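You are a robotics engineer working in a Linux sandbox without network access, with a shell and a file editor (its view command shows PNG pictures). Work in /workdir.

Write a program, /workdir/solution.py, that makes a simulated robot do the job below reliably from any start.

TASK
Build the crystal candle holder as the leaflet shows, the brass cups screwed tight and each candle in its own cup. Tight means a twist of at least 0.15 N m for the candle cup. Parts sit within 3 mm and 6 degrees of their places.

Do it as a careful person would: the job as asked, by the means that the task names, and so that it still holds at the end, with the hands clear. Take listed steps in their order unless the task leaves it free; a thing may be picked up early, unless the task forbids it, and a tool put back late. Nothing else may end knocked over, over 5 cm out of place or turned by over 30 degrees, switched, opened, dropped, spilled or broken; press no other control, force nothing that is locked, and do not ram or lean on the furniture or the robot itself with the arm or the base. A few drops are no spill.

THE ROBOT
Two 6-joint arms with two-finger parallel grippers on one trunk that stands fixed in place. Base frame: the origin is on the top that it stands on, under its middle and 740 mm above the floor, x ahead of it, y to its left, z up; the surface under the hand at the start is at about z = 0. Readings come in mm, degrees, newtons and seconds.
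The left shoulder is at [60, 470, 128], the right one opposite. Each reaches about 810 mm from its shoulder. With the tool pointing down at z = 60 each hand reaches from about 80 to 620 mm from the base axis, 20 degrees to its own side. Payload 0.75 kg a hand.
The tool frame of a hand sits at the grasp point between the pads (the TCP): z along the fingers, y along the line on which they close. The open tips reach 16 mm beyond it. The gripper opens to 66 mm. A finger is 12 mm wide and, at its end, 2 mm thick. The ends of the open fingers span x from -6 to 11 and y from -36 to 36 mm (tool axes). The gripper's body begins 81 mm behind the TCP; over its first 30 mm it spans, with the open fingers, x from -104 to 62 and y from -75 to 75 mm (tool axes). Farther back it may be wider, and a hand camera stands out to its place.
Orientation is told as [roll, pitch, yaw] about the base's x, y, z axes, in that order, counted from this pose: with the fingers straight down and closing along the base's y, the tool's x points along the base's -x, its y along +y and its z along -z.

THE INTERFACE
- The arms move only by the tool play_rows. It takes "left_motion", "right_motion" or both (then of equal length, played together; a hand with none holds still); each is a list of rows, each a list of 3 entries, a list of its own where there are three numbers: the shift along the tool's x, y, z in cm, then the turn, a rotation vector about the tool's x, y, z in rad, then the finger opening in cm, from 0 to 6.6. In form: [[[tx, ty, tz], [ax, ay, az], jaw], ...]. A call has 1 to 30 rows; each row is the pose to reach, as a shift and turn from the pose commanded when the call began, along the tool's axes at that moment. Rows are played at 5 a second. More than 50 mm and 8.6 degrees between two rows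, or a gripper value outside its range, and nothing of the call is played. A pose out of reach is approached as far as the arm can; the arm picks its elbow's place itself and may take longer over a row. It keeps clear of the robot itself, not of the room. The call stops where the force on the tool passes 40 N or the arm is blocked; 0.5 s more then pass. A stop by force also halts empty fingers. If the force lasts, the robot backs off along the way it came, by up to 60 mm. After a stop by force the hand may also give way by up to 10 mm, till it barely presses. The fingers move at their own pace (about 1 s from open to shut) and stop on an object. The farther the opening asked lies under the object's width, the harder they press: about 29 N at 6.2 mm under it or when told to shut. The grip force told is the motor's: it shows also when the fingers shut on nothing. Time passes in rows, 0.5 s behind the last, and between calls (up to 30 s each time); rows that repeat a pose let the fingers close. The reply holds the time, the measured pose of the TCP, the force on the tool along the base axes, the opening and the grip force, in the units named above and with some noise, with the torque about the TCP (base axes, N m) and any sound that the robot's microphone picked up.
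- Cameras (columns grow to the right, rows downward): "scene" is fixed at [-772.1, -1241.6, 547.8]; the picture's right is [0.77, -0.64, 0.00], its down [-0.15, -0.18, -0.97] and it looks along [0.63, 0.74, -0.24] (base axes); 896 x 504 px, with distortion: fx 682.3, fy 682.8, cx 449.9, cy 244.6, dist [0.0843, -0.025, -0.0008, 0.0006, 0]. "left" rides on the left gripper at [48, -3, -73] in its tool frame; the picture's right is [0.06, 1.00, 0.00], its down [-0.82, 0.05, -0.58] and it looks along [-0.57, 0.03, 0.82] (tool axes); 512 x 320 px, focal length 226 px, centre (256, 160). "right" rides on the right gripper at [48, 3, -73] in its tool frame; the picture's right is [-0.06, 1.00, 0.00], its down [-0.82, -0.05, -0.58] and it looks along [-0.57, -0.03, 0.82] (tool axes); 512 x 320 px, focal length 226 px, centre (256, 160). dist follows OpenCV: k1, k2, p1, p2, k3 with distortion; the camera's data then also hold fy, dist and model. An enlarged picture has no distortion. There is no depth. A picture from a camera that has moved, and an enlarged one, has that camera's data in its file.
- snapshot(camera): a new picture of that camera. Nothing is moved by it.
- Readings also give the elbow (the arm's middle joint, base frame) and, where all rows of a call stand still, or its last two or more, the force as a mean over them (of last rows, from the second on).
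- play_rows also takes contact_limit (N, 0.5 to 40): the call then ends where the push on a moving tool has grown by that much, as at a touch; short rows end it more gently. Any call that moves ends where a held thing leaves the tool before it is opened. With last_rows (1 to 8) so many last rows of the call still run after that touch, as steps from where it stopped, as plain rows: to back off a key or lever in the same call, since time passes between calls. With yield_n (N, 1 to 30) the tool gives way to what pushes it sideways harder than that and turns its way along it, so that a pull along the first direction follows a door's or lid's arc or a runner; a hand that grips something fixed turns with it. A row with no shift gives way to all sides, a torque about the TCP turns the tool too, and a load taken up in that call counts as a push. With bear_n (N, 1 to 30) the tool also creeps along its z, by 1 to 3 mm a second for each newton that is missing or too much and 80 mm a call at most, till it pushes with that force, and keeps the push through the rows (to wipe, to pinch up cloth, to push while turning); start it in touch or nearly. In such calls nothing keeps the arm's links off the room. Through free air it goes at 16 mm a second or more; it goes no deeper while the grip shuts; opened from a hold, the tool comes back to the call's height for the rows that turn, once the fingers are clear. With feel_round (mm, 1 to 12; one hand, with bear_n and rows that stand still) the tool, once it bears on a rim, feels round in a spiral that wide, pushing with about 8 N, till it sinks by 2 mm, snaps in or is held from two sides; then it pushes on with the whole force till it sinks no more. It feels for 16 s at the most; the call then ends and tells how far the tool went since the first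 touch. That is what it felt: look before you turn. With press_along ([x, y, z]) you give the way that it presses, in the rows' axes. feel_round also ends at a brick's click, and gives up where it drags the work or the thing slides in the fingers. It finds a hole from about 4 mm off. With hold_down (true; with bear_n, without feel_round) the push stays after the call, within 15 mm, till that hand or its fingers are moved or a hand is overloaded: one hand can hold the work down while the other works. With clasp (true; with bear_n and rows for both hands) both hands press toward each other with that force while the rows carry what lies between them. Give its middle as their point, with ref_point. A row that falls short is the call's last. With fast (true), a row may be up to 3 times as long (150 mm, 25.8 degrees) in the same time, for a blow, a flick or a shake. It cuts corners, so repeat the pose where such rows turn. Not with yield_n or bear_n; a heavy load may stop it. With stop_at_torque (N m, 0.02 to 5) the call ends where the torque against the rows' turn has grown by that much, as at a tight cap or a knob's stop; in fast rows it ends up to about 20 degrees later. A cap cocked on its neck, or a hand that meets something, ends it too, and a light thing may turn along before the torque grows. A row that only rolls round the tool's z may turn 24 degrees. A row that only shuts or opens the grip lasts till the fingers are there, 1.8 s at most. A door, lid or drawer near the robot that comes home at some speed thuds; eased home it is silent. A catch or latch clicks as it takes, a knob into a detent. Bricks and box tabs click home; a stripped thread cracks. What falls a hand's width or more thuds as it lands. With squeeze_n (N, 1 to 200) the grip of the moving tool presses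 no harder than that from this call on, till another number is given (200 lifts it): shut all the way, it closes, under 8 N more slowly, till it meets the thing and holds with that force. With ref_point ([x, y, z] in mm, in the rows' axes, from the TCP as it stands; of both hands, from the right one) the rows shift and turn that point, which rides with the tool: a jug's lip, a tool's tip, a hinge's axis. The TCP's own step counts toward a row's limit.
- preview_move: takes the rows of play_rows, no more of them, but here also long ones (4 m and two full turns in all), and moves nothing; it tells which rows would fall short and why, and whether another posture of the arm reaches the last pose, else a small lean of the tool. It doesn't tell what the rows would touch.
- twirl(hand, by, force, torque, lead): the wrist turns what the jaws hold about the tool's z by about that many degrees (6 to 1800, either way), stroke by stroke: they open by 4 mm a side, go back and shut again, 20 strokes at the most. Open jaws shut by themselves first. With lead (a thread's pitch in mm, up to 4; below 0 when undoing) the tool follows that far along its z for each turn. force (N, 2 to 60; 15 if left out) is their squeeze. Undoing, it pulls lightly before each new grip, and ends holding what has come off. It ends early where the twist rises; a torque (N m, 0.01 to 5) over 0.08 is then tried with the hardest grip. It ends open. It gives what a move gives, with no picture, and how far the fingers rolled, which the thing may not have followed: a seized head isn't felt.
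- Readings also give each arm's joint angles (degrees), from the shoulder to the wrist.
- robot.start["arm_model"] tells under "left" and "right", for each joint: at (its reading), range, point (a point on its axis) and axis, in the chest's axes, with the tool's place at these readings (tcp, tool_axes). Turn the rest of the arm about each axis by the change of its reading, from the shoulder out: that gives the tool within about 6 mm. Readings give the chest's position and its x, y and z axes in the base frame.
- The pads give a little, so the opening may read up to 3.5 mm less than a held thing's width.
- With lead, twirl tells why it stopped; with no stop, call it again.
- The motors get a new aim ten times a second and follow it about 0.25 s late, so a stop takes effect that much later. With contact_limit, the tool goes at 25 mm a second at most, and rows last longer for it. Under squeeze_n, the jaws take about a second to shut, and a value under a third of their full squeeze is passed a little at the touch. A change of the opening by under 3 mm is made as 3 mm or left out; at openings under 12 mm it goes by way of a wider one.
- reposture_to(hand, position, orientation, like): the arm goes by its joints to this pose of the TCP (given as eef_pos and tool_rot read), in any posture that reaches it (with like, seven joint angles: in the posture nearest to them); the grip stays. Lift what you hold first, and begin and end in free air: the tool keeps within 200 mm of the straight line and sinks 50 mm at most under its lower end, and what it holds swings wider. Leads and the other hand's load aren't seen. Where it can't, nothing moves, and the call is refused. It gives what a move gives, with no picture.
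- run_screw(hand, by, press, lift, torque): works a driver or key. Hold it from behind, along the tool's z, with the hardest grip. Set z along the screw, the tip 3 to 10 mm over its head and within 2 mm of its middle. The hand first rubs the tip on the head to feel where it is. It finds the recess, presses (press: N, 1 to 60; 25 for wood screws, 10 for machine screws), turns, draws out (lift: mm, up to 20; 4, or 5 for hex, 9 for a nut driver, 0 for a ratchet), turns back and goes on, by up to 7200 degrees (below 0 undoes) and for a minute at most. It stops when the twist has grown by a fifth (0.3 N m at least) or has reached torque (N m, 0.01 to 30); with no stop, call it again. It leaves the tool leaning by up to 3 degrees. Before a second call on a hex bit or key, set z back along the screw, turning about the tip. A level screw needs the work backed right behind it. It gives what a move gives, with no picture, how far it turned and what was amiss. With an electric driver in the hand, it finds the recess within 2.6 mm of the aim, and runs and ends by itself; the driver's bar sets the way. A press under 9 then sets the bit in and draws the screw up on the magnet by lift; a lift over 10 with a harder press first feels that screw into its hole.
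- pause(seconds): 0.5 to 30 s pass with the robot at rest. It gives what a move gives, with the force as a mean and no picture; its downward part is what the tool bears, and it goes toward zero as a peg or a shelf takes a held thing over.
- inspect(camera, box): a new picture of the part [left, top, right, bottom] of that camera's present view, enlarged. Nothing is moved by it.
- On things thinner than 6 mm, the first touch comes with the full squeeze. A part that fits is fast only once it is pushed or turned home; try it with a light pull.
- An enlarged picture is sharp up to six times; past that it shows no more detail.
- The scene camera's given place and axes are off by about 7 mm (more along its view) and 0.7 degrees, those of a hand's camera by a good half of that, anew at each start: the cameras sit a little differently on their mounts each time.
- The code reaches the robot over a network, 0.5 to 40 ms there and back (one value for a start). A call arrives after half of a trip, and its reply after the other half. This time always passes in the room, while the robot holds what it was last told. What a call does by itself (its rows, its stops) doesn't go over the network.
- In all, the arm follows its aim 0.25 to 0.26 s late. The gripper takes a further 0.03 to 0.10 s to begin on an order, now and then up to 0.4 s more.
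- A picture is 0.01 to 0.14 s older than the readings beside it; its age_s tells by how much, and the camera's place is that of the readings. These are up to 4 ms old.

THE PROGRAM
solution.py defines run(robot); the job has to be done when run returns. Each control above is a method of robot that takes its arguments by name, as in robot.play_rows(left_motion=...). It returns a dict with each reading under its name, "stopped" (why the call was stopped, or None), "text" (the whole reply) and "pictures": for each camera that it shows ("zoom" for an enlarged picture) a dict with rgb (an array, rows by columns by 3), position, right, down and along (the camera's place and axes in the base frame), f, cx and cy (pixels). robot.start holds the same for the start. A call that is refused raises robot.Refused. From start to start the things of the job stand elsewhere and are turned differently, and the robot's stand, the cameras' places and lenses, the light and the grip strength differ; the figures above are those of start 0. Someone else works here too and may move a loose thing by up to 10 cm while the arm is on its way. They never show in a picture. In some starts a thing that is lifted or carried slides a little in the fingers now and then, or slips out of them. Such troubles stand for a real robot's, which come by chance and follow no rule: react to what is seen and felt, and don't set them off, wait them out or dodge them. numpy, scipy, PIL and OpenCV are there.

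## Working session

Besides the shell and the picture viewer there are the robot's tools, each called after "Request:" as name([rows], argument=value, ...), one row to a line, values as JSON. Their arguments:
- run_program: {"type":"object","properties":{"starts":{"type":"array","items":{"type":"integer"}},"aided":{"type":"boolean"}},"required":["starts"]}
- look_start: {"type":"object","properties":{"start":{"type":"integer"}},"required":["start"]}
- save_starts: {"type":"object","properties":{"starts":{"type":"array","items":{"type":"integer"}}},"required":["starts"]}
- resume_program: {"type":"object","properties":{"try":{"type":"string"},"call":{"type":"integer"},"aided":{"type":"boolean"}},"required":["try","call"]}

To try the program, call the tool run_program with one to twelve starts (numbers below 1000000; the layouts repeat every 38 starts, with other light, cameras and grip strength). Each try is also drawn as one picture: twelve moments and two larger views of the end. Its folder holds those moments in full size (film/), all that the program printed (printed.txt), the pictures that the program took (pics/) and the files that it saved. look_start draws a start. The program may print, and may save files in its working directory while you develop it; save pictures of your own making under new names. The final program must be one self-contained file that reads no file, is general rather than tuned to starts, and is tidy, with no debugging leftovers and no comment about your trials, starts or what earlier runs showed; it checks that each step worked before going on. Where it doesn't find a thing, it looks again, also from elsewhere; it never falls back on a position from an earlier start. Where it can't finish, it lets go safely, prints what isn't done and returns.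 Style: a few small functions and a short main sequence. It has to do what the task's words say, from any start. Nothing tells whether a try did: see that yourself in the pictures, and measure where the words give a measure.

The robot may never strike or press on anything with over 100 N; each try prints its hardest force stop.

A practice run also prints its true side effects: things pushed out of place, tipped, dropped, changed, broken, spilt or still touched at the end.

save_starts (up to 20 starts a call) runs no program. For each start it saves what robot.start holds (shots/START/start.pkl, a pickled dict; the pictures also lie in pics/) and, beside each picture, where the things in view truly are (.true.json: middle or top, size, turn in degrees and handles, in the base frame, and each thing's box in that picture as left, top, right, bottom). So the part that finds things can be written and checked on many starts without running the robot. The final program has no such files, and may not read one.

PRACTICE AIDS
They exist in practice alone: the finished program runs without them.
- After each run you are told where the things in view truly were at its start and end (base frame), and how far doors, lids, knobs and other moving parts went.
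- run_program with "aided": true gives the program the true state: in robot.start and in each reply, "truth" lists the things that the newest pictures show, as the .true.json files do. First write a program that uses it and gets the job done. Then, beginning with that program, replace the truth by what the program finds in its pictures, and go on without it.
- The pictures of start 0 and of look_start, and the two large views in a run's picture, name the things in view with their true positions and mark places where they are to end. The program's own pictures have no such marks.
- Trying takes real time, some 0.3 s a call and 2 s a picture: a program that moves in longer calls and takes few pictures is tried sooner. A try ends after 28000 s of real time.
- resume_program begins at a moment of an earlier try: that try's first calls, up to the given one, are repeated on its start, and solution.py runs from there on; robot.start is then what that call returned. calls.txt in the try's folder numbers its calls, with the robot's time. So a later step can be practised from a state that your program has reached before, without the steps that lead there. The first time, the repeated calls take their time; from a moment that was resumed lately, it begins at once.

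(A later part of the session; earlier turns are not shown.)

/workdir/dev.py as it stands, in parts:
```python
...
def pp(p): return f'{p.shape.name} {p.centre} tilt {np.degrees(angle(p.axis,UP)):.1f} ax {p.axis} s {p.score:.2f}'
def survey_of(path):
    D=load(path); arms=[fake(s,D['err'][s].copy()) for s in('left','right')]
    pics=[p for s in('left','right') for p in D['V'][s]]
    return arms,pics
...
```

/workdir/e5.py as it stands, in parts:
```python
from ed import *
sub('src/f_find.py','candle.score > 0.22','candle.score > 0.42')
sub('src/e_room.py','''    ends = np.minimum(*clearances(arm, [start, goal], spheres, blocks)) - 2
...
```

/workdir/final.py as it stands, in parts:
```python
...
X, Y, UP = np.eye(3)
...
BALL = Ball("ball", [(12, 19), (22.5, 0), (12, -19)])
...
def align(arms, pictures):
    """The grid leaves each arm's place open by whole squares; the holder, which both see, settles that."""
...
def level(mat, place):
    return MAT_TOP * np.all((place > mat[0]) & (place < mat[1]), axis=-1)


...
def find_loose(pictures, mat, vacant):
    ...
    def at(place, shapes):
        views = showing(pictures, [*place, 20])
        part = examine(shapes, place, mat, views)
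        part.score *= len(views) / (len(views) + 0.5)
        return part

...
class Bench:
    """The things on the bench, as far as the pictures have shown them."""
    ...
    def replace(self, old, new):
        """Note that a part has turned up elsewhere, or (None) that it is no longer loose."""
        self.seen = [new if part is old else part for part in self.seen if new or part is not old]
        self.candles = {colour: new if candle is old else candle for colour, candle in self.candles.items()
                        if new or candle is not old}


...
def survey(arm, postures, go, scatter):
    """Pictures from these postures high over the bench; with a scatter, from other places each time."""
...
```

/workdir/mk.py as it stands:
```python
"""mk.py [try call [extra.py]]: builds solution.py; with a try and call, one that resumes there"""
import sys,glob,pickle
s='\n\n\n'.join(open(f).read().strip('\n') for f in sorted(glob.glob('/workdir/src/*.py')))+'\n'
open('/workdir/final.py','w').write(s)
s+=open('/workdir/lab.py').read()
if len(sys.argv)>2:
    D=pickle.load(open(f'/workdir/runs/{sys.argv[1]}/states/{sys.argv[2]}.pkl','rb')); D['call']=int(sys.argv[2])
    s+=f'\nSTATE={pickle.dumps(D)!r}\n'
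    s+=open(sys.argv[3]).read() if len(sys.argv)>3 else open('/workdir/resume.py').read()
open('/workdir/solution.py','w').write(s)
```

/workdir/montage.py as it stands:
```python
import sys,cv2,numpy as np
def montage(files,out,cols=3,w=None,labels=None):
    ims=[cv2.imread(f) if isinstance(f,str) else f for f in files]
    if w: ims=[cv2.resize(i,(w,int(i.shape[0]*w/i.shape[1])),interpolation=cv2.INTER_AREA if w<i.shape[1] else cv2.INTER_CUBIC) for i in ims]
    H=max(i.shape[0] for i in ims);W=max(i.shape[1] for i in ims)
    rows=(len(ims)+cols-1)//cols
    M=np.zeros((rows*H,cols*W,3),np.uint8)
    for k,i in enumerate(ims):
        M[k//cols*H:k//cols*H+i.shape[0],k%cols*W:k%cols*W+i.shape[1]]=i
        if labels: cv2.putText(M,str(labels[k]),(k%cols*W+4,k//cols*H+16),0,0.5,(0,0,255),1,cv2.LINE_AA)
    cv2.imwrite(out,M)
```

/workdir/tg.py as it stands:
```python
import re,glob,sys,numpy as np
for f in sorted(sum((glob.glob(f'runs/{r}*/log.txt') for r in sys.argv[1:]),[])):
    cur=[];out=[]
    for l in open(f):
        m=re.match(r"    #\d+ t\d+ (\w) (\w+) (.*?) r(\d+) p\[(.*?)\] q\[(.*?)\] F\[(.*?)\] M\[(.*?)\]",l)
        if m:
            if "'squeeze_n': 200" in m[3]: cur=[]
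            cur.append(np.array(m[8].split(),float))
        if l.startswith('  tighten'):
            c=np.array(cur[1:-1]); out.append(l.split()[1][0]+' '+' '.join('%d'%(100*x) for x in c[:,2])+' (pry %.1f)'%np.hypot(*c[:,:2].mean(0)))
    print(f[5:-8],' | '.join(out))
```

View /workdir/runs/046_start304/film.png

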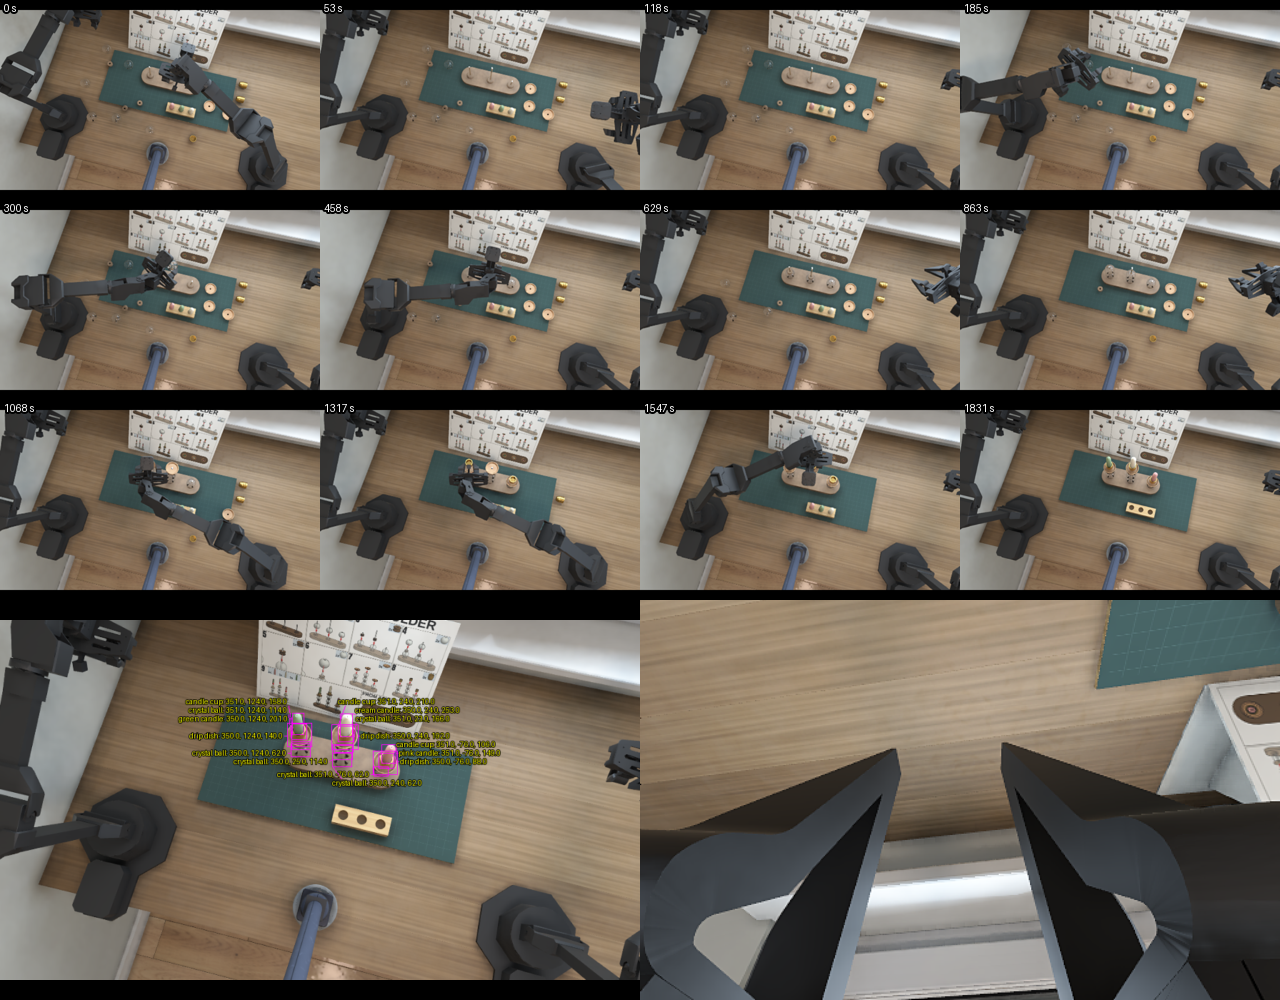

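Request:
run_program(starts=[314,315,316,317,318,319])

```text
start 314: the program ran to its end; ended at 1387 s after 1140 calls; force stops 0; side effects: none; picture: runs/047_start314/film.png
truly, at the start (base frame, mm): crystal ball middle [252.0, 445.0, 19.0], turned 19.0 degrees; spool spacer middle [272.0, 39.0, 16.0], turned 169.0 degrees; crystal ball middle [515.0, 296.0, 19.0], turned 23.0 degrees; drip dish middle [51.0, -103.0, 7.0], turned -17.0 degrees; green candle middle [220.0, -57.0, 59.0], turned -90.0 degrees; crystal ball middle [203.0, 75.0, 28.0], turned 143.0 degrees; spool spacer middle [247.0, 176.0, 16.0], turned 169.0 degrees; crystal ball middle [114.0, 100.0, 19.0], turned 124.0 degrees; spool spacer middle [73.0, 216.0, 7.0], turned 95.0 degrees; crystal ball middle [333.0, 429.0, 19.0], turned -120.0 degrees; drip dish middle [302.0, -216.0, 16.0], turned 78.0 degrees; cream candle middle [220.0, -102.0, 59.0], turned -90.0 degrees; crystal ball middle [344.0, 215.0, 28.0], turned -110.0 degrees; drip dish middle [492.0, -299.0, 7.0], turned 136.0 degrees; pink candle middle [220.0, -12.0, 59.0], turned -90.0 degrees; candle cup middle [52.0, -223.0, 17.0], turned 173.0 degrees
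truly, at the end (base frame, mm): crystal ball middle [350.0, 125.0, 114.0], turned 2.0 degrees; crystal ball middle [351.0, 25.0, 62.0], turned 94.0 degrees; drip dish middle [350.0, 25.0, 192.0], turned -91.0 degrees; green candle middle [350.0, 125.0, 201.0], turned 10.0 degrees; crystal ball middle [350.0, -74.0, 62.0], turned 68.0 degrees; crystal ball middle [351.0, 25.0, 114.0], turned -51.0 degrees; crystal ball middle [350.0, 25.0, 166.0], turned -135.0 degrees; drip dish middle [350.0, 125.0, 140.0], turned -31.0 degrees; cream candle middle [350.0, 26.0, 253.0], turned 0.0 degrees; crystal ball middle [350.0, 125.0, 62.0], turned -45.0 degrees; drip dish middle [351.0, -74.0, 88.0], turned 130.0 degrees; pink candle middle [350.0, -75.0, 149.0], turned 165.0 degrees; candle cup middle [350.0, 25.0, 210.0], turned -124.0 degrees; candle cup middle [350.0, -75.0, 106.0], turned 118.0 degrees; candle cup middle [350.0, 125.0, 158.0], turned -152.0 degrees

start 315: the program ran to its end; ended at 1527 s after 1343 calls; force stops 0; side effects: none; picture: runs/047_start315/film.png
truly, at the start (base frame, mm): crystal ball middle [490.0, 399.0, 19.0], turned 52.0 degrees; spool spacer middle [357.0, 347.0, 13.0], turned 30.0 degrees; crystal ball middle [48.0, 196.0, 19.0], turned -115.0 degrees; drip dish middle [69.0, -108.0, 7.0], turned -118.0 degrees; green candle middle [220.0, -57.0, 59.0], turned -90.0 degrees; crystal ball middle [301.0, 243.0, 28.0], turned 102.0 degrees; spool spacer middle [255.0, 93.0, 16.0], turned 100.0 degrees; crystal ball middle [131.0, 140.0, 19.0], turned -26.0 degrees; spool spacer middle [390.0, 443.0, 7.0], turned 157.0 degrees; crystal ball middle [221.0, 437.0, 19.0], turned -114.0 degrees; drip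 dish middle [315.0, -180.0, 16.0], turned -90.0 degrees; cream candle middle [220.0, -102.0, 59.0], turned -90.0 degrees; crystal ball middle [438.0, 304.0, 28.0], turned -93.0 degrees; drip dish middle [466.0, -273.0, 8.0], turned -176.0 degrees; pink candle middle [220.0, -12.0, 59.0], turned -90.0 degrees; candle cup middle [200.0, -288.0, 26.0], turned 18.0 degrees
truly, at the end (base frame, mm): crystal ball middle [351.0, 126.0, 62.0], turned 102.0 degrees; spool spacer middle [351.0, 25.0, 88.0], turned -69.0 degrees; crystal ball middle [351.0, 26.0, 166.0], turned -130.0 degrees; drip dish middle [351.0, 126.0, 140.0], turned 18.0 degrees; green candle middle [351.0, 125.0, 201.0], turned 10.0 degrees; crystal ball middle [352.0, 26.0, 62.0], turned 73.0 degrees; spool spacer middle [351.0, 125.0, 88.0], turned 119.0 degrees; crystal ball middle [352.0, -74.0, 62.0], turned -117.0 degrees; spool spacer middle [352.0, 26.0, 140.0], turned -34.0 degrees; crystal ball middle [351.0, 125.0, 114.0], turned 21.0 degrees; drip dish middle [351.0, -74.0, 88.0], turned -9.0 degrees; cream candle middle [351.0, 26.0, 253.0], turned 15.0 degrees; crystal ball middle [351.0, 26.0, 114.0], turned -119.0 degrees; drip dish middle [351.0, 26.0, 192.0], turned -83.0 degrees; pink candle middle [351.0, -75.0, 149.0], turned 165.0 degrees; candle cup middle [351.0, 25.0, 210.0], turned 83.0 degrees
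no ball is within reach

start 316: the program ran to its end; ended at 1366 s after 1108 calls; force stops 0; side effects: none; picture: runs/047_start316/film.png
truly, at the start (base frame, mm): crystal ball middle [80.0, 291.0, 28.0], turned 115.0 degrees; spool spacer middle [186.0, 406.0, 7.0], turned -160.0 degrees; crystal ball middle [-19.0, 266.0, 19.0], turned 98.0 degrees; drip dish middle [-30.0, -163.0, 7.0], turned -104.0 degrees; green candle middle [120.0, -57.0, 59.0], turned -90.0 degrees; crystal ball middle [303.0, 368.0, 19.0], turned -110.0 degrees; spool spacer middle [192.0, 261.0, 16.0], turned -161.0 degrees; crystal ball middle [124.0, 201.0, 28.0], turned -67.0 degrees; spool spacer middle [449.0, 329.0, 7.0], turned 117.0 degrees; crystal ball middle [3.0, 115.0, 19.0], turned 111.0 degrees; drip dish middle [123.0, 107.0, 16.0], turned -107.0 degrees; cream candle middle [120.0, -102.0, 59.0], turned -90.0 degrees; crystal ball middle [290.0, 230.0, 28.0], turned -90.0 degrees; drip dish middle [235.0, -190.0, 16.0], turned 72.0 degrees; pink candle middle [120.0, -12.0, 59.0], turned -90.0 degrees; candle cup middle [186.0, -323.0, 15.0], turned -2.0 degrees
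truly, at the end (base frame, mm): crystal ball middle [251.0, 124.0, 114.0], turned 55.0 degrees; spool spacer middle [250.0, 124.0, 88.0], turned 155.0 degrees; crystal ball middle [251.0, 124.0, 62.0], turned 88.0 degrees; drip dish middle [250.0, -75.0, 88.0], turned -157.0 degrees; green candle middle [250.0, 124.0, 201.0], turned 10.0 degrees; crystal ball middle [250.0, 24.0, 114.0], turned -5.0 degrees; spool spacer middle [251.0, 24.0, 88.0], turned -171.0 degrees; crystal ball middle [251.0, -76.0, 62.0], turned -83.0 degrees; spool spacer middle [251.0, 24.0, 140.0], turned 96.0 degrees; crystal ball middle [251.0, 24.0, 166.0], turned -109.0 degrees; drip dish middle [250.0, 124.0, 140.0], turned 153.0 degrees; cream candle middle [250.0, 24.0, 253.0], turned 10.0 degrees; crystal ball middle [250.0, 24.0, 62.0], turned -111.0 degrees; drip dish middle [250.0, 24.0, 192.0], turned -44.0 degrees; pink candle middle [250.0, -76.0, 149.0], turned 165.0 degrees; candle cup middle [250.0, 24.0, 210.0], turned -156.0 degrees

start 317: the program ran to its end; ended at 1364 s after 1119 calls; force stops 0; side effects: none; picture: runs/047_start317/film.png
truly, at the start (base frame, mm): crystal ball middle [302.0, 436.0, 19.0], turned 126.0 degrees; spool spacer middle [385.0, 290.0, 16.0], turned 178.0 degrees; crystal ball middle [274.0, 319.0, 28.0], turned -26.0 degrees; drip dish middle [72.0, -215.0, 7.0], turned 151.0 degrees; green candle middle [220.0, -57.0, 59.0], turned -90.0 degrees; crystal ball middle [300.0, 245.0, 28.0], turned 2.0 degrees; spool spacer middle [115.0, 140.0, 7.0], turned -121.0 degrees; crystal ball middle [224.0, 110.0, 28.0], turned -89.0 degrees; spool spacer middle [100.0, 218.0, 7.0], turned -175.0 degrees;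 crystal ball middle [511.0, 307.0, 19.0], turned -157.0 degrees; drip dish middle [163.0, -205.0, 11.0], turned 91.0 degrees; cream candle middle [220.0, -102.0, 59.0], turned -90.0 degrees; crystal ball middle [449.0, 411.0, 19.0], turned 49.0 degrees; drip dish middle [280.0, -296.0, 13.0], turned 107.0 degrees; pink candle middle [220.0, -12.0, 59.0], turned -90.0 degrees; candle cup middle [442.0, -270.0, 26.0], turned -68.0 degrees
truly, at the end (base frame, mm): crystal ball middle [350.0, 25.0, 114.0], turned 11.0 degrees; spool spacer middle [350.0, 25.0, 140.0], turned 18.0 degrees; crystal ball middle [351.0, 125.0, 114.0], turned -40.0 degrees; drip dish middle [351.0, 125.0, 140.0], turned -120.0 degrees; green candle middle [351.0, 125.0, 201.0], turned 10.0 degrees; crystal ball middle [351.0, 25.0, 62.0], turned -58.0 degrees; spool spacer middle [351.0, 125.0, 88.0], turned 114.0 degrees; crystal ball middle [351.0, -75.0, 62.0], turned -149.0 degrees; spool spacer middle [350.0, 25.0, 88.0], turned 175.0 degrees; crystal ball middle [351.0, 25.0, 166.0], turned -37.0 degrees; drip dish middle [351.0, 25.0, 192.0], turned 1.0 degrees; cream candle middle [350.0, 25.0, 253.0], turned 15.0 degrees; crystal ball middle [350.0, 125.0, 62.0], turned -21.0 degrees; drip dish middle [351.0, -75.0, 88.0], turned -29.0 degrees; pink candle middle [351.0, -75.0, 149.0], turned 165.0 degrees; candle cup middle [351.0, 25.0, 210.0], turned -1.0 degrees

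start 318: the program ran to its end; ended at 1473 s after 1352 calls; force stops 0; side effects: none; picture: runs/047_start318/film.png
truly, at the start (base frame, mm): crystal ball middle [244.0, 452.0, 19.0], turned -58.0 degrees; spool spacer middle [106.0, 224.0, 7.0], turned 76.0 degrees; crystal ball middle [585.0, 320.0, 19.0], turned 123.0 degrees; drip dish middle [238.0, -177.0, 16.0], turned 166.0 degrees; green candle middle [270.0, -7.0, 59.0], turned -90.0 degrees; crystal ball middle [412.0, 496.0, 19.0], turned -97.0 degrees; spool spacer middle [240.0, 199.0, 16.0], turned -6.0 degrees; crystal ball middle [381.0, 310.0, 28.0], turned -17.0 degrees; spool spacer middle [551.0, 426.0, 7.0], turned 70.0 degrees; crystal ball middle [250.0, 141.0, 28.0], turned 153.0 degrees; drip dish middle [373.0, -171.0, 16.0], turned -78.0 degrees; cream candle middle [270.0, -52.0, 59.0], turned -90.0 degrees; crystal ball middle [446.0, 289.0, 28.0], turned 92.0 degrees; drip dish middle [450.0, -130.0, 16.0], turned -90.0 degrees; pink candle middle [270.0, 38.0, 59.0], turned -90.0 degrees; candle cup middle [402.0, -269.0, 15.0], turned -178.0 degrees
truly, at the end (base frame, mm): crystal ball middle [400.0, 174.0, 62.0], turned 126.0 degrees; crystal ball middle [400.0, -26.0, 62.0], turned 157.0 degrees; drip dish middle [401.0, 173.0, 140.0], turned -163.0 degrees; green candle middle [400.0, 174.0, 201.0], turned 10.0 degrees; crystal ball middle [400.0, 74.0, 166.0], turned -112.0 degrees; crystal ball middle [400.0, 74.0, 62.0], turned -53.0 degrees; spool spacer middle [400.0, 74.0, 88.0], turned 25.0 degrees; crystal ball middle [401.0, 174.0, 114.0], turned 140.0 degrees; drip dish middle [400.0, 74.0, 192.0], turned 172.0 degrees; cream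 candle middle [400.0, 74.0, 253.0], turned -105.0 degrees; crystal ball middle [400.0, 74.0, 114.0], turned -163.0 degrees; drip dish middle [400.0, -27.0, 88.0], turned -65.0 degrees; pink candle middle [400.0, -26.0, 149.0], turned -91.0 degrees; candle cup middle [400.0, 74.0, 210.0], turned -102.0 degrees; candle cup middle [401.0, 174.0, 158.0], turned -159.0 degrees; candle cup middle [400.0, -26.0, 106.0], turned 98.0 degrees
a dish is not where it was seen

start 319: the program ran to its end; ended at 1352 s after 1149 calls; force stops 0; side effects: none; picture: runs/047_start319/film.png
truly, at the start (base frame, mm): crystal ball middle [544.0, 356.0, 19.0], turned -28.0 degrees; spool spacer middle [274.0, 130.0, 16.0], turned 178.0 degrees; crystal ball middle [196.0, 253.0, 28.0], turned 91.0 degrees; drip dish middle [230.0, -180.0, 16.0], turned -90.0 degrees; green candle middle [220.0, -57.0, 59.0], turned -90.0 degrees; crystal ball middle [347.0, 297.0, 28.0], turned -109.0 degrees; spool spacer middle [104.0, 271.0, 7.0], turned -96.0 degrees; crystal ball middle [232.0, 73.0, 28.0], turned 1.0 degrees; spool spacer middle [163.0, 150.0, 11.0], turned 95.0 degrees; crystal ball middle [357.0, 415.0, 19.0], turned 103.0 degrees; drip dish middle [299.0, -230.0, 16.0], turned -5.0 degrees; cream candle middle [220.0, -102.0, 59.0], turned -90.0 degrees; crystal ball middle [262.0, 410.0, 19.0], turned 103.0 degrees; drip dish middle [399.0, -255.0, 16.0], turned -61.0 degrees; pink candle middle [220.0, -12.0, 59.0], turned -90.0 degrees; candle cup middle [230.0, -255.0, 26.0], turned -90.0 degrees
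truly, at the end (base frame, mm): crystal ball middle [351.0, 124.0, 62.0], turned 56.0 degrees; spool spacer middle [351.0, 124.0, 88.0], turned -168.0 degrees; crystal ball middle [351.0, 125.0, 114.0], turned 76.0 degrees; drip dish middle [351.0, -75.0, 88.0], turned -21.0 degrees; green candle middle [350.0, 125.0, 201.0], turned 10.0 degrees; crystal ball middle [351.0, 24.0, 62.0], turned 176.0 degrees; spool spacer middle [350.0, 25.0, 140.0], turned 74.0 degrees; crystal ball middle [351.0, -75.0, 62.0], turned -134.0 degrees; spool spacer middle [351.0, 24.0, 88.0], turned -98.0 degrees; crystal ball middle [351.0, 25.0, 166.0], turned 88.0 degrees; drip dish middle [351.0, 26.0, 192.0], turned -80.0 degrees; cream candle middle [350.0, 25.0, 253.0], turned 0.0 degrees; crystal ball middle [351.0, 24.0, 114.0], turned 7.0 degrees; drip dish middle [350.0, 125.0, 140.0], turned 3.0 degrees; pink candle middle [351.0, -75.0, 149.0], turned 166.0 degrees; candle cup middle [351.0, -75.0, 106.0], turned 37.0 degrees
```

```bash
cd /workdir; python tg.py 047; for r in 315; do echo == $r; grep -v "^    #\|^          err\|preview" runs/047_start$r/log.txt | grep -B8 -A14 "!! choose" | grep -v "stock \(green\|cream\|pink\)\|holder\|seat candle\|STEP candle\|candle" | cut -c1-150 | head -45; done; cat > t16.py <<'E'
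from dev import *
arms,pics=survey_of(sys.argv[1]+'/survey.pkl'); align(arms,pics)
B=Bench(pics); print(B.mat)
for p in B.seen[:22]: print(pp(p))
E
python t16.py runs/047_start315
```

```text
047_start314 T 32 36 (pry 0.1) | T 24 19 24 28 32 40 (pry 0.1) | T 22 26 18 20 16 4 7 25 25 28 27 30 31 37 (pry 0.2)
047_start315 T 21 24 28 28 32 37 (pry 0.1) | T 22 22 25 25 26 28 32 32 42 (pry 0.0) | T 20 19 21 24 26 24 16 15 8 16 27 24 30 36 (pry 0.2)
047_start316 T 20 18 23 28 27 28 31 40 (pry 0.0) | T 22 21 13 5 10 28 27 37 (pry 0.0) | T 28 25 26 25 18 10 17 26 28 33 35 (pry 0.0)
047_start317 T 7 20 25 27 23 27 37 (pry 0.0) | T 23 23 24 33 33 38 (pry 0.1) | T 21 19 22 25 14 15 25 28 28 28 34 (pry 0.2)
047_start318 T 17 6 22 21 26 27 30 37 (pry 0.1) | T 25 25 27 24 7 13 21 30 30 34 (pry 0.0) | T 8 23 25 20 26 28 33 37 (pry 0.1)
047_start319 T 16 19 24 23 24 28 33 37 (pry 0.0) | T 21 23 28 30 32 35 (pry 0.2) | T 20 20 25 25 22 24 28 30 32 33 35 (pry 0.2)
== 315
  seat ball [351.3 122.9 113.6] ax [-0.   -0.03  1.  ] s 0.40 off [0.16 0.08 0.08]
STEP spool tall call 397 real 514
  plan 0.67 left spool [390.5 441.    6.9] ax [0. 0. 1.] s 0.41 slant 15 -> [351.2  22.8 139.5]
  locate spool [390.5 441.1   7.3] ax [0. 0. 1.] s 0.54 moved [0.04 0.11 0.37]
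  locate spool [390.5 441.1   7. ] ax [0. 0. 1.] s 0.54 moved [-0.02 -0.07 -0.28]
  in hand spool [-1.9  0.  15. ] ax [ 0.27  0.   -0.96] s 0.55 moved [-0.64  0.02  0.42] [ 0.09 -0.43  0.02] world spool [349.6  22.5 231.7] ax [-0.  
  seat spool [351.3  23.3 139.8] ax [0.02 0.01 1.  ] s 0.51 off [0.13 0.46 0.27]
STEP ball tall call 430 real 547
  !! choose: no ball is within reach
  !! choose: no ball is within reach
RECOVER
  seat ball [352.4  22.2 165.3] ax [ 0.04 -0.04  1.  ] s 0.11 off [ 0.98 -0.79 -0.19]
  stock ball [ 51.1 190.7  22.5] ax [ 0.16 -0.78  0.61] s 0.19
  stock dish [  70.2 -110.5    7.4] ax [0. 0. 1.] s 0.42
  stock dish [ 315.8 -182.    16.3] ax [0. 0. 1.] s 0.42
  stock dish [ 467.5 -274.9    7.8] ax [ 0.08 -0.    1.  ] s 0.42
  stock cup [ 239.9 -211.2   26. ] ax [0. 0. 1.] s 0.44
  stock cup [ 282.9 -275.2   26.1] ax [0. 0. 1.] s 0.42
  stock cup [ 200.4 -289.9   25.7] ax [0. 0. 1.] s 0.41
  plan 0.96 left ball [ 51.1 190.7  22.5] ax [ 0.16 -0.78  0.61] s 0.19 slant 25 -> [351.4  23.  165.5]
[[ 178. -290.]
 [ 444.  336.]]
spool [256.15  90.79  16.2 ] tilt 0.0 ax [0. 0. 1.] s 0.51
cup [ 239.88 -211.32   25.9 ] tilt 0.0 ax [0. 0. 1.] s 0.46
spool [357.66 344.28  13.35] tilt 38.5 ax [0.01 0.62 0.78] s 0.43
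cup [ 282.88 -275.38   25.83] tilt 0.0 ax [0. 0. 1.] s 0.41
dish [ 315.89 -182.09   16.24] tilt 0.0 ax [0. 0. 1.] s 0.41
dish [ 467.45 -275.13    7.57] tilt 4.9 ax [ 0.08 -0.02  1.  ] s 0.41
spool [390.48 441.03   6.9 ] tilt 0.0 ax [0. 0. 1.] s 0.41
cup [ 200.65 -290.18   25.85] tilt 0.0 ax [0. 0. 1.] s 0.40
dish [  70.31 -110.53    7.09] tilt 0.0 ax [0. 0. 1.] s 0.39
ball [301.95 240.71  28.46] tilt 0.0 ax [0. 0. 1.] s 0.39
ball [491.39 396.57  19.23] tilt 0.0 ax [0. 0. 1.] s 0.31
ball [438.98 301.99  28.13] tilt 0.0 ax [0. 0. 1.] s 0.27
ball [221.78 434.74  18.69] tilt 0.0 ax [0. 0. 1.] s 0.23
ball [131.84 138.26  19.16] tilt 0.0 ax [0. 0. 1.] s 0.16
ball [ 51.07 193.58  22.31] tilt 93.8 ax [ 0.03  1.   -0.07] s 0.16
spool [ 225.36 -301.61   13.07] tilt 90.0 ax [-0.19  0.98  0.  ] s 0.16
spool [171.96 500.82  12.9 ] tilt 90.0 ax [1.   0.09 0.  ] s 0.13
```

```bash
cd /workdir; for f in runs/03[5-9]*/log.txt runs/04*/log.txt; do grep -v "^    #\|^          err\|preview" $f | awk -v n=${f:5:12} '/^  plan .* ball /{ if(p&&t) print n, s; s=$0; p=1; t=($0 !~ /ax \[0\. 0\. 1\.\]/); next} p&&/^  (locate|!! locate|in hand)/{ s=s"\n        "substr($0,1,90); if($0 ~ /^  locate/ && $0 !~ /ax \[0\. 0\. 1\.\]/) t=1; next} p&&/^(STEP|RECOVER|  plan)/{ if(t) print n, s; p=0}'; done | cut -c1-130 | head -120
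```

```text
035_start159   plan 0.95 left ball [219.1 397.8  21.8] ax [0.82 0.1  0.57] s 0.21 slant 35 -> [353.2  24.7 113.5]
          !! locate: 
036_start205   plan 0.99 left ball [197.1 251.2  28.3] ax [-0.67 -0.06  0.74] s 0.51 slant 15 -> [351.3 122.7 113.5]
          !! locate: 
036_start205   plan 0.99 left ball [197.1 250.8  28. ] ax [-0.4   0.07  0.91] s 0.53 slant 15 -> [351.3 122.7 113.5]
          !! locate: 
036_start205   plan 0.99 left ball [197.  251.2  28.4] ax [-0.53  0.13  0.84] s 0.56 slant 15 -> [351.3 122.7 113.5]
          !! locate: 
036_start205   plan 0.99 left ball [197.1 251.3  28.4] ax [-0.56  0.02  0.83] s 0.55 slant 15 -> [351.   22.7 165.5]
          !! locate: 
036_start205   plan 0.99 left ball [197.  251.1  28.3] ax [-0.63  0.02  0.78] s 0.54 slant 15 -> [351.   22.7 165.5]
          !! locate: 
036_start207   plan 0.50 right ball [ 363.6 -247.6   31.4] ax [-0.03  0.92  0.4 ] s 0.11 slant 55 -> [352.   25.4 165.5]
          !! locate: 
036_start208   plan 0.91 left ball [427.1 465.5  22.6] ax [ 0.72 -0.46  0.52] s 0.26 slant 45 -> [398.6 172.7  61.5]
          !! locate: 
037_start213   plan 0.88 left ball [353.3 372.9  22.8] ax [ 0.7   0.69 -0.18] s 0.27 slant 125 -> [346.5  26.8 113.5]
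          !! locate: 
037_start213   plan 0.93 left ball [354.3 372.8  21.7] ax [-0.46 -0.67  0.58] s 0.44 slant 45 -> [346.5  26.8 165.5]
          !! locate: 
037_start213   plan 0.91 left ball [353.6 372.2  21.7] ax [-0.68 -0.65  0.35] s 0.31 slant 55 -> [346.5  26.8 165.5]
          locate ball [353.4 371.8  22.1] ax [-0.71 -0.68  0.19] s 0.36 moved [-0.2  -0.35  0.32]
          locate ball [353.9 372.   21.7] ax [-0.7  -0.69  0.17] s 0.33 moved [ 0.48  0.19 -0.36]
          in hand ball [-1.  -0.   5.5] ax [-0.82 -0.   -0.57] s 0.35 moved [-0.36 -0.03  0.44] [-
037_start217   plan 0.75 left ball [189.4 397.3  22.3] ax [-0.   -0.87  0.5 ] s 0.25 slant 25 -> [344.1  25.1 165.5]
          !! locate: 
037_start217   plan 0.71 left ball [189.8 397.3  22.1] ax [-0.05 -0.86  0.52] s 0.35 slant 25 -> [344.1  25.1 165.5]
          !! locate: 
037_start217   plan 0.68 left ball [189.8 397.3  22.2] ax [-0.03 -0.88  0.48] s 0.26 slant 25 -> [344.4  25.1 165.5]
          !! locate: 
037_start217   plan 0.79 left ball [130.1  90.5  21.7] ax [ 0.07 -0.79  0.61] s 0.22 slant 25 -> [344.4  25.1 165.5]
          !! locate: 
037_start217   plan 0.58 right ball [129.6  90.3  21.5] ax [-0.49 -0.63  0.61] s 0.32 slant 55 -> [344.4  25.1 165.5]
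          !! locate: 
037_start217   plan 0.78 left ball [130.3  90.7  21.8] ax [0.6  0.6  0.53] s 0.30 slant 55 -> [344.4  25.1 165.5]
          !! locate: 
037_start217   plan 0.80 left ball [133.6  92.4  22.3] ax [0.61 0.77 0.18] s 0.26 slant 55 -> [344.2  25.2 165.5]
          locate ball [134.   92.3  22. ] ax [0.69 0.72 0.07] s 0.34 moved [ 0.32 -0.12 -0.28]
          locate ball [133.9  92.2  21.9] ax [0.69 0.72 0.08] s 0.31 moved [-0.08 -0.09 -0.14]
          in hand ball [ 0.3 -0.2  6.7] ax [-0.77 -0.   -0.64] s 0.31 moved [ 1.02 -0.17  1.03] [-
038_start220   plan 0.94 left ball [258.1 215.   31.4] ax [-0.   -0.71  0.7 ] s 0.19 slant 35 -> [301.  125.4  61.5]
          !! locate: 
038_start220   plan 0.91 left ball [254.1 217.9  31.3] ax [1.   0.   0.06] s 0.21 slant 125 -> [301.1  25.4 113.5]
          locate ball [250.2 216.3  31.2] ax [ 0.98 -0.    0.2 ] s 0.21 moved [-3.89 -1.58 -0.09]
          locate ball [250.2 216.1  31.1] ax [ 0.98 -0.    0.2 ] s 0.18 moved [-0.01 -0.2  -0.15]
039_start231   plan 0.80 left ball [-59.3 208.7  22.3] ax [ 0.72 -0.18  0.67] s 0.20 slant 55 -> [252.8  27.   61.5]
          !! locate: 
039_start245   plan 0.91 left ball [203.3 415.   22.4] ax [-0.78  0.62  0.04] s 0.14 slant 125 -> [352.   23.3 165.5]
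          !! locate: 
044_start250   plan 0.91 left ball [372.1 407.9  21.3] ax [ 0.03  1.   -0.06] s 0.42 slant 55 -> [404.6 174.2  61.5]
          !! locate: 
044_start250   plan 0.95 left ball [372.  407.9  22. ] ax [0.06 0.69 0.72] s 0.45 slant 35 -> [404.6 174.2  61.5]
          !! locate: 
044_start252   plan 0.81 left ball [262.9 441.5  21.8] ax [ 0.56 -0.46  0.69] s 0.26 slant 55 -> [351.8  75.3  61.5]
          !! locate: 
045_start269   plan 0.81 left ball [-60.  209.3  22.3] ax [ 0.71 -0.22  0.67] s 0.20 slant 55 -> [252.   27.4  61.5]
          !! locate: 
045_start269   plan 0.95 left ball [-59.6 209.6  22.3] ax [ 0.71 -0.22  0.67] s 0.20 slant 35 -> [252.   27.4 113.5]
          !! locate: 
045_start306   plan 0.55 left ball [582.6 337.7  22.4] ax [-0.74 -0.14  0.66] s 0.29 slant 45 -> [349.4  72.9 165.5]
          !! locate: 
046_start304   plan 0.91 left ball [241.8 422.8  22.5] ax [-0.74 -0.38  0.56] s 0.20 slant 55 -> [354.4  25.9 113.5]
          !! locate: 
047_start315   plan 0.96 left ball [ 51.1 190.7  22.5] ax [ 0.16 -0.78  0.61] s 0.19 slant 25 -> [351.4  23.  165.5]
          !! locate: 
```

```bash
cd /workdir; python - <<'E'
p='src/f_find.py'; s=open(p).read()
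old='''        part.score *= len(views) / (len(views) + 0.5)
'''
new=old+'''        if part.shape is BALL and part.axis[2] < 1:  # only a close look tells how a glass ball lies
            part.axis, part.centre[2] = UP, level(mat, part.centre[:2]) + BALL.top
'''
assert old in s
open(p,'w').write(s.replace(old,new))
E
python t16.py runs/047_start315 | grep ball; python mk.py; awk 'length>120' final.py; python -c "import final"
```

```text
ball [301.95 240.71  28.46] tilt 0.0 ax [0. 0. 1.] s 0.39
ball [491.39 396.57  19.23] tilt 0.0 ax [0. 0. 1.] s 0.31
ball [438.98 301.99  28.13] tilt 0.0 ax [0. 0. 1.] s 0.27
ball [221.78 434.74  18.69] tilt 0.0 ax [0. 0. 1.] s 0.23
ball [131.84 138.26  19.16] tilt 0.0 ax [0. 0. 1.] s 0.16
ball [ 51.07 193.58  19.  ] tilt 0.0 ax [0. 0. 1.] s 0.16
```

Request:
run_program(starts=[320,321,322,323,324,326])

```text
start 320: the program ran to its end; ended at 1439 s after 1167 calls; force stops 0; side effects: none; picture: runs/048_start320/film.png
truly, at the start (base frame, mm): crystal ball middle [220.0, 423.0, 19.0], turned -33.0 degrees; spool spacer middle [368.0, 228.0, 16.0], turned 162.0 degrees; crystal ball middle [211.0, 189.0, 28.0], turned -57.0 degrees; drip dish middle [271.0, -263.0, 16.0], turned -35.0 degrees; green candle middle [220.0, -57.0, 59.0], turned -90.0 degrees; crystal ball middle [151.0, 333.0, 19.0], turned -58.0 degrees; spool spacer middle [297.0, -162.0, 16.0], turned 57.0 degrees; crystal ball middle [101.0, 218.0, 19.0], turned 75.0 degrees; spool spacer middle [297.0, 299.0, 16.0], turned 165.0 degrees; crystal ball middle [342.0, 394.0, 19.0], turned 113.0 degrees; drip dish middle [486.0, -312.0, 7.0], turned -60.0 degrees; cream candle middle [220.0, -102.0, 59.0], turned -90.0 degrees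; crystal ball middle [244.0, 310.0, 28.0], turned -88.0 degrees; drip dish middle [400.0, -180.0, 16.0], turned -90.0 degrees; pink candle middle [220.0, -12.0, 59.0], turned -90.0 degrees; candle cup middle [370.0, -257.0, 26.0], turned 89.0 degrees
truly, at the end (base frame, mm): crystal ball middle [352.0, 124.0, 114.0], turned 112.0 degrees; spool spacer middle [352.0, 124.0, 88.0], turned -44.0 degrees; crystal ball middle [352.0, 24.0, 62.0], turned 72.0 degrees; drip dish middle [351.0, -75.0, 88.0], turned -154.0 degrees; green candle middle [352.0, 125.0, 201.0], turned 10.0 degrees; crystal ball middle [352.0, 25.0, 166.0], turned 167.0 degrees; crystal ball middle [353.0, 125.0, 62.0], turned 50.0 degrees; spool spacer middle [352.0, 25.0, 88.0], turned 150.0 degrees; crystal ball middle [352.0, 24.0, 114.0], turned -148.0 degrees; drip dish middle [352.0, 124.0, 140.0], turned 23.0 degrees; cream candle middle [351.0, 25.0, 253.0], turned 15.0 degrees; crystal ball middle [351.0, -76.0, 62.0], turned 61.0 degrees; drip dish middle [351.0, 24.0, 192.0], turned -43.0 degrees; pink candle middle [351.0, -75.0, 149.0], turned 165.0 degrees; candle cup middle [351.0, -75.0, 106.0], turned -154.0 degrees; candle cup middle [352.0, 25.0, 210.0], turned 12.0 degrees

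start 321: the program ran to its end; ended at 1397 s after 1157 calls; force stops 0; side effects: none; picture: runs/048_start321/film.png
truly, at the start (base frame, mm): crystal ball middle [326.0, 294.0, 28.0], turned -67.0 degrees; spool spacer middle [52.0, 129.0, 7.0], turned 138.0 degrees; crystal ball middle [201.0, 420.0, 19.0], turned -52.0 degrees; drip dish middle [19.0, -96.0, 7.0], turned -52.0 degrees; green candle middle [220.0, -57.0, 59.0], turned -90.0 degrees; crystal ball middle [402.0, 231.0, 28.0], turned 168.0 degrees; spool spacer middle [146.0, -142.0, 7.0], turned -54.0 degrees; crystal ball middle [296.0, 406.0, 19.0], turned 162.0 degrees; spool spacer middle [367.0, 387.0, 7.0], turned -91.0 degrees; crystal ball middle [228.0, 211.0, 28.0], turned -3.0 degrees; drip dish middle [315.0, -180.0, 16.0], turned -90.0 degrees; cream candle middle [220.0, -102.0, 59.0], turned -90.0 degrees; crystal ball middle [118.0, 131.0, 19.0], turned -114.0 degrees; drip dish middle [399.0, -201.0, 16.0], turned -179.0 degrees; pink candle middle [220.0, -12.0, 59.0], turned -90.0 degrees; candle cup middle [118.0, -278.0, 17.0], turned -153.0 degrees
truly, at the end (base frame, mm): crystal ball middle [351.0, 125.0, 62.0], turned -147.0 degrees; spool spacer middle [352.0, 25.0, 140.0], turned 148.0 degrees; crystal ball middle [352.0, 24.0, 166.0], turned 113.0 degrees; drip dish middle [351.0, -75.0, 88.0], turned -42.0 degrees; green candle middle [351.0, 125.0, 201.0], turned 10.0 degrees; crystal ball middle [351.0, -75.0, 62.0], turned -67.0 degrees; spool spacer middle [351.0, 24.0, 88.0], turned -9.0 degrees; crystal ball middle [351.0, 125.0, 114.0], turned 147.0 degrees; spool spacer middle [351.0, 124.0, 88.0], turned -55.0 degrees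; crystal ball middle [352.0, 25.0, 114.0], turned 161.0 degrees; drip dish middle [352.0, 24.0, 192.0], turned 0.0 degrees; cream candle middle [351.0, 25.0, 253.0], turned 16.0 degrees; crystal ball middle [351.0, 25.0, 62.0], turned -139.0 degrees; drip dish middle [351.0, 124.0, 140.0], turned -159.0 degrees; pink candle middle [351.0, -75.0, 149.0], turned 165.0 degrees; candle cup middle [351.0, 25.0, 210.0], turned 140.0 degrees

start 322: the program ran to its end; ended at 1581 s after 1410 calls; force stops 0; side effects: none; picture: runs/048_start322/film.png
truly, at the start (base frame, mm): crystal ball middle [348.0, 366.0, 28.0], turned 167.0 degrees; spool spacer middle [247.0, -116.0, 16.0], turned 169.0 degrees; crystal ball middle [115.0, 112.0, 19.0], turned 1.0 degrees; drip dish middle [396.0, -226.0, 16.0], turned 116.0 degrees; green candle middle [270.0, -7.0, 59.0], turned -90.0 degrees; crystal ball middle [430.0, 468.0, 19.0], turned -139.0 degrees; spool spacer middle [322.0, 433.0, 7.0], turned -126.0 degrees; crystal ball middle [419.0, 345.0, 28.0], turned 55.0 degrees; crystal ball middle [287.0, 188.0, 28.0], turned -125.0 degrees; drip dish middle [401.0, -137.0, 16.0], turned -111.0 degrees; cream candle middle [270.0, -52.0, 59.0], turned -90.0 degrees; crystal ball middle [309.0, 494.0, 19.0], turned 105.0 degrees; drip dish middle [175.0, -234.0, 7.0], turned 174.0 degrees; pink candle middle [270.0, 38.0, 59.0], turned -90.0 degrees; candle cup middle [149.0, -85.0, 17.0], turned 39.0 degrees; candle cup middle [327.0, -225.0, 26.0], turned -14.0 degrees
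truly, at the end (base frame, mm): crystal ball middle [401.0, 75.0, 62.0], turned 82.0 degrees; spool spacer middle [400.0, 75.0, 140.0], turned 134.0 degrees; crystal ball middle [401.0, -25.0, 62.0], turned -89.0 degrees; drip dish middle [401.0, 175.0, 140.0], turned 129.0 degrees; green candle middle [401.0, 176.0, 201.0], turned 10.0 degrees; crystal ball middle [402.0, 175.0, 62.0], turned -30.0 degrees; spool spacer middle [401.0, 175.0, 88.0], turned -6.0 degrees; crystal ball middle [401.0, 75.0, 114.0], turned -30.0 degrees; spool spacer middle [401.0, 75.0, 88.0], turned -21.0 degrees; crystal ball middle [401.0, 175.0, 114.0], turned -136.0 degrees; drip dish middle [400.0, -25.0, 88.0], turned 70.0 degrees; cream candle middle [400.0, 75.0, 253.0], turned -105.0 degrees; crystal ball middle [400.0, 75.0, 166.0], turned 74.0 degrees; drip dish middle [401.0, 75.0, 192.0], turned -76.0 degrees; pink candle middle [400.0, -25.0, 149.0], turned -90.0 degrees; candle cup middle [400.0, -25.0, 106.0], turned 92.0 degrees
a ball is not where it was seen

start 323: the program ran to its end; ended at 1830 s after 1526 calls; force stops 0; side effects: none; picture: runs/048_start323/film.png
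truly, at the start (base frame, mm): crystal ball middle [396.0, 335.0, 19.0], turned -166.0 degrees; spool spacer middle [166.0, 112.0, 16.0], turned 167.0 degrees; crystal ball middle [2.0, 192.0, 19.0], turned -35.0 degrees; drip dish middle [130.0, -180.0, 16.0], turned -90.0 degrees; green candle middle [120.0, -57.0, 59.0], turned -90.0 degrees; crystal ball middle [380.0, 403.0, 19.0], turned -92.0 degrees; spool spacer middle [241.0, 205.0, 16.0], turned 8.0 degrees; crystal ball middle [198.0, 409.0, 19.0], turned -7.0 degrees; spool spacer middle [127.0, 60.0, 16.0], turned -45.0 degrees; crystal ball middle [-27.0, 278.0, 19.0], turned -150.0 degrees; drip dish middle [291.0, -287.0, 16.0], turned 29.0 degrees; cream candle middle [120.0, -102.0, 59.0], turned -90.0 degrees; crystal ball middle [228.0, 286.0, 28.0], turned 11.0 degrees; drip dish middle [-36.0, -94.0, 7.0], turned -23.0 degrees; pink candle middle [120.0, -12.0, 59.0], turned -90.0 degrees; candle cup middle [174.0, -16.0, 26.0], turned 177.0 degrees
truly, at the end (base frame, mm): crystal ball middle [251.0, 24.0, 114.0], turned -65.0 degrees; crystal ball middle [250.0, 24.0, 62.0], turned 168.0 degrees; drip dish middle [250.0, 124.0, 140.0], turned -116.0 degrees; green candle middle [250.0, 124.0, 201.0], turned 13.0 degrees; crystal ball middle [250.0, 124.0, 62.0], turned 13.0 degrees; crystal ball middle [251.0, 24.0, 166.0], turned -176.0 degrees; crystal ball middle [250.0, 124.0, 114.0], turned -165.0 degrees; drip dish middle [250.0, 24.0, 192.0], turned 59.0 degrees; cream candle middle [250.0, 24.0, 253.0], turned 25.0 degrees; crystal ball middle [250.0, -76.0, 62.0], turned -3.0 degrees; drip dish middle [250.0, -76.0, 88.0], turned 94.0 degrees; pink candle middle [251.0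, -75.0, 149.0], turned -165.0 degrees; candle cup middle [251.0, 24.0, 210.0], turned 118.0 degrees; candle cup middle [251.0, -76.0, 106.0], turned -57.0 degrees; candle cup middle [251.0, 124.0, 158.0], turned 94.0 degrees
the left arm was stopped: stopped in row 4 (left hand): the held thing left the tool; the commanded pose is now the measured one
no cup is within reach

start 324: the program ran to its end; ended at 1392 s after 1193 calls; force stops 0; side effects: none; picture: runs/048_start324/film.png
truly, at the start (base frame, mm): crystal ball middle [466.0, 424.0, 19.0], turned -81.0 degrees; spool spacer middle [242.0, 147.0, 16.0], turned 178.0 degrees; crystal ball middle [252.0, 479.0, 19.0], turned 44.0 degrees; drip dish middle [214.0, -228.0, 16.0], turned -59.0 degrees; green candle middle [220.0, -7.0, 59.0], turned -90.0 degrees; crystal ball middle [74.0, 307.0, 19.0], turned -13.0 degrees; spool spacer middle [149.0, 304.0, 7.0], turned -165.0 degrees; crystal ball middle [238.0, 222.0, 28.0], turned -123.0 degrees; spool spacer middle [331.0, 439.0, 7.0], turned -76.0 degrees; crystal ball middle [395.0, 485.0, 19.0], turned -5.0 degrees; drip dish middle [315.0, -130.0, 16.0], turned -90.0 degrees; cream candle middle [220.0, -52.0, 59.0], turned -90.0 degrees; crystal ball middle [382.0, 337.0, 28.0], turned 96.0 degrees; drip dish middle [400.0, -130.0, 16.0], turned -90.0 degrees; pink candle middle [220.0, 38.0, 59.0], turned -90.0 degrees; candle cup middle [53.0, -91.0, 17.0], turned 83.0 degrees
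truly, at the end (base frame, mm): crystal ball middle [351.0, 75.0, 114.0], turned 33.0 degrees; spool spacer middle [351.0, 75.0, 88.0], turned -151.0 degrees; crystal ball middle [351.0, 176.0, 62.0], turned -61.0 degrees; drip dish middle [351.0, 75.0, 192.0], turned -150.0 degrees; green candle middle [351.0, 175.0, 201.0], turned 10.0 degrees; crystal ball middle [351.0, 76.0, 166.0], turned -160.0 degrees; spool spacer middle [350.0, 76.0, 140.0], turned 15.0 degrees; spool spacer middle [351.0, 175.0, 88.0], turned 73.0 degrees; crystal ball middle [351.0, 175.0, 114.0], turned -20.0 degrees; drip dish middle [350.0, 175.0, 140.0], turned -31.0 degrees; crystal ball middle [351.0, 75.0, 62.0], turned 47.0 degrees; candle cup middle [351.0, 176.0, 158.0], turned -145.0 degrees

start 326: the program ran to its end; ended at 1983 s after 1822 calls; force stops 0; side effects: none; picture: runs/048_start326/film.png
truly, at the start (base frame, mm): crystal ball middle [109.0, 260.0, 19.0], turned 20.0 degrees; spool spacer middle [281.0, 106.0, 16.0], turned 56.0 degrees; crystal ball middle [129.0, 77.0, 19.0], turned 41.0 degrees; drip dish middle [302.0, -231.0, 16.0], turned -94.0 degrees; green candle middle [270.0, -7.0, 59.0], turned -90.0 degrees; crystal ball middle [153.0, 243.0, 19.0], turned 134.0 degrees; spool spacer middle [287.0, 313.0, 16.0], turned -107.0 degrees; crystal ball middle [303.0, 225.0, 28.0], turned 158.0 degrees; spool spacer middle [212.0, 343.0, 7.0], turned -59.0 degrees; crystal ball middle [368.0, 408.0, 21.0], turned -131.0 degrees; drip dish middle [572.0, -208.0, 7.0], turned -88.0 degrees; cream candle middle [270.0, -52.0, 59.0], turned -90.0 degrees; crystal ball middle [463.0, 278.0, 28.0], turned 0.0 degrees; drip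 dish middle [450.0, -130.0, 16.0], turned -90.0 degrees; pink candle middle [270.0, 38.0, 59.0], turned -90.0 degrees; candle cup middle [335.0, -149.0, 26.0], turned -86.0 degrees
truly, at the end (base frame, mm): crystal ball middle [400.0, 175.0, 62.0], turned 15.0 degrees; spool spacer middle [400.0, 175.0, 88.0], turned 66.0 degrees; crystal ball middle [401.0, -24.0, 62.0], turned 6.0 degrees; drip dish middle [401.0, 75.0, 192.0], turned -95.0 degrees; green candle middle [400.0, 175.0, 201.0], turned 10.0 degrees; crystal ball middle [400.0, 175.0, 114.0], turned 119.0 degrees; spool spacer middle [400.0, 75.0, 88.0], turned -117.0 degrees; crystal ball middle [400.0, 75.0, 62.0], turned 88.0 degrees; crystal ball middle [400.0, 75.0, 114.0], turned -130.0 degrees; drip dish middle [400.0, -25.0, 88.0], turned -34.0 degrees; cream candle middle [400.0, 75.0, 253.0], turned -105.0 degrees; crystal ball middle [400.0, 75.0, 166.0], turned -15.0 degrees; drip dish middle [400.0, 175.0, 140.0], turned 174.0 degrees; pink candle middle [400.0, -25.0, 149.0], turned -90.0 degrees; candle cup middle [400.0, -25.0, 106.0], turned -4.0 degrees; candle cup middle [400.0, 175.0, 158.0], turned 51.0 degrees
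no ball could be taken
a ball is not where it was seen
the cup does not go on
```

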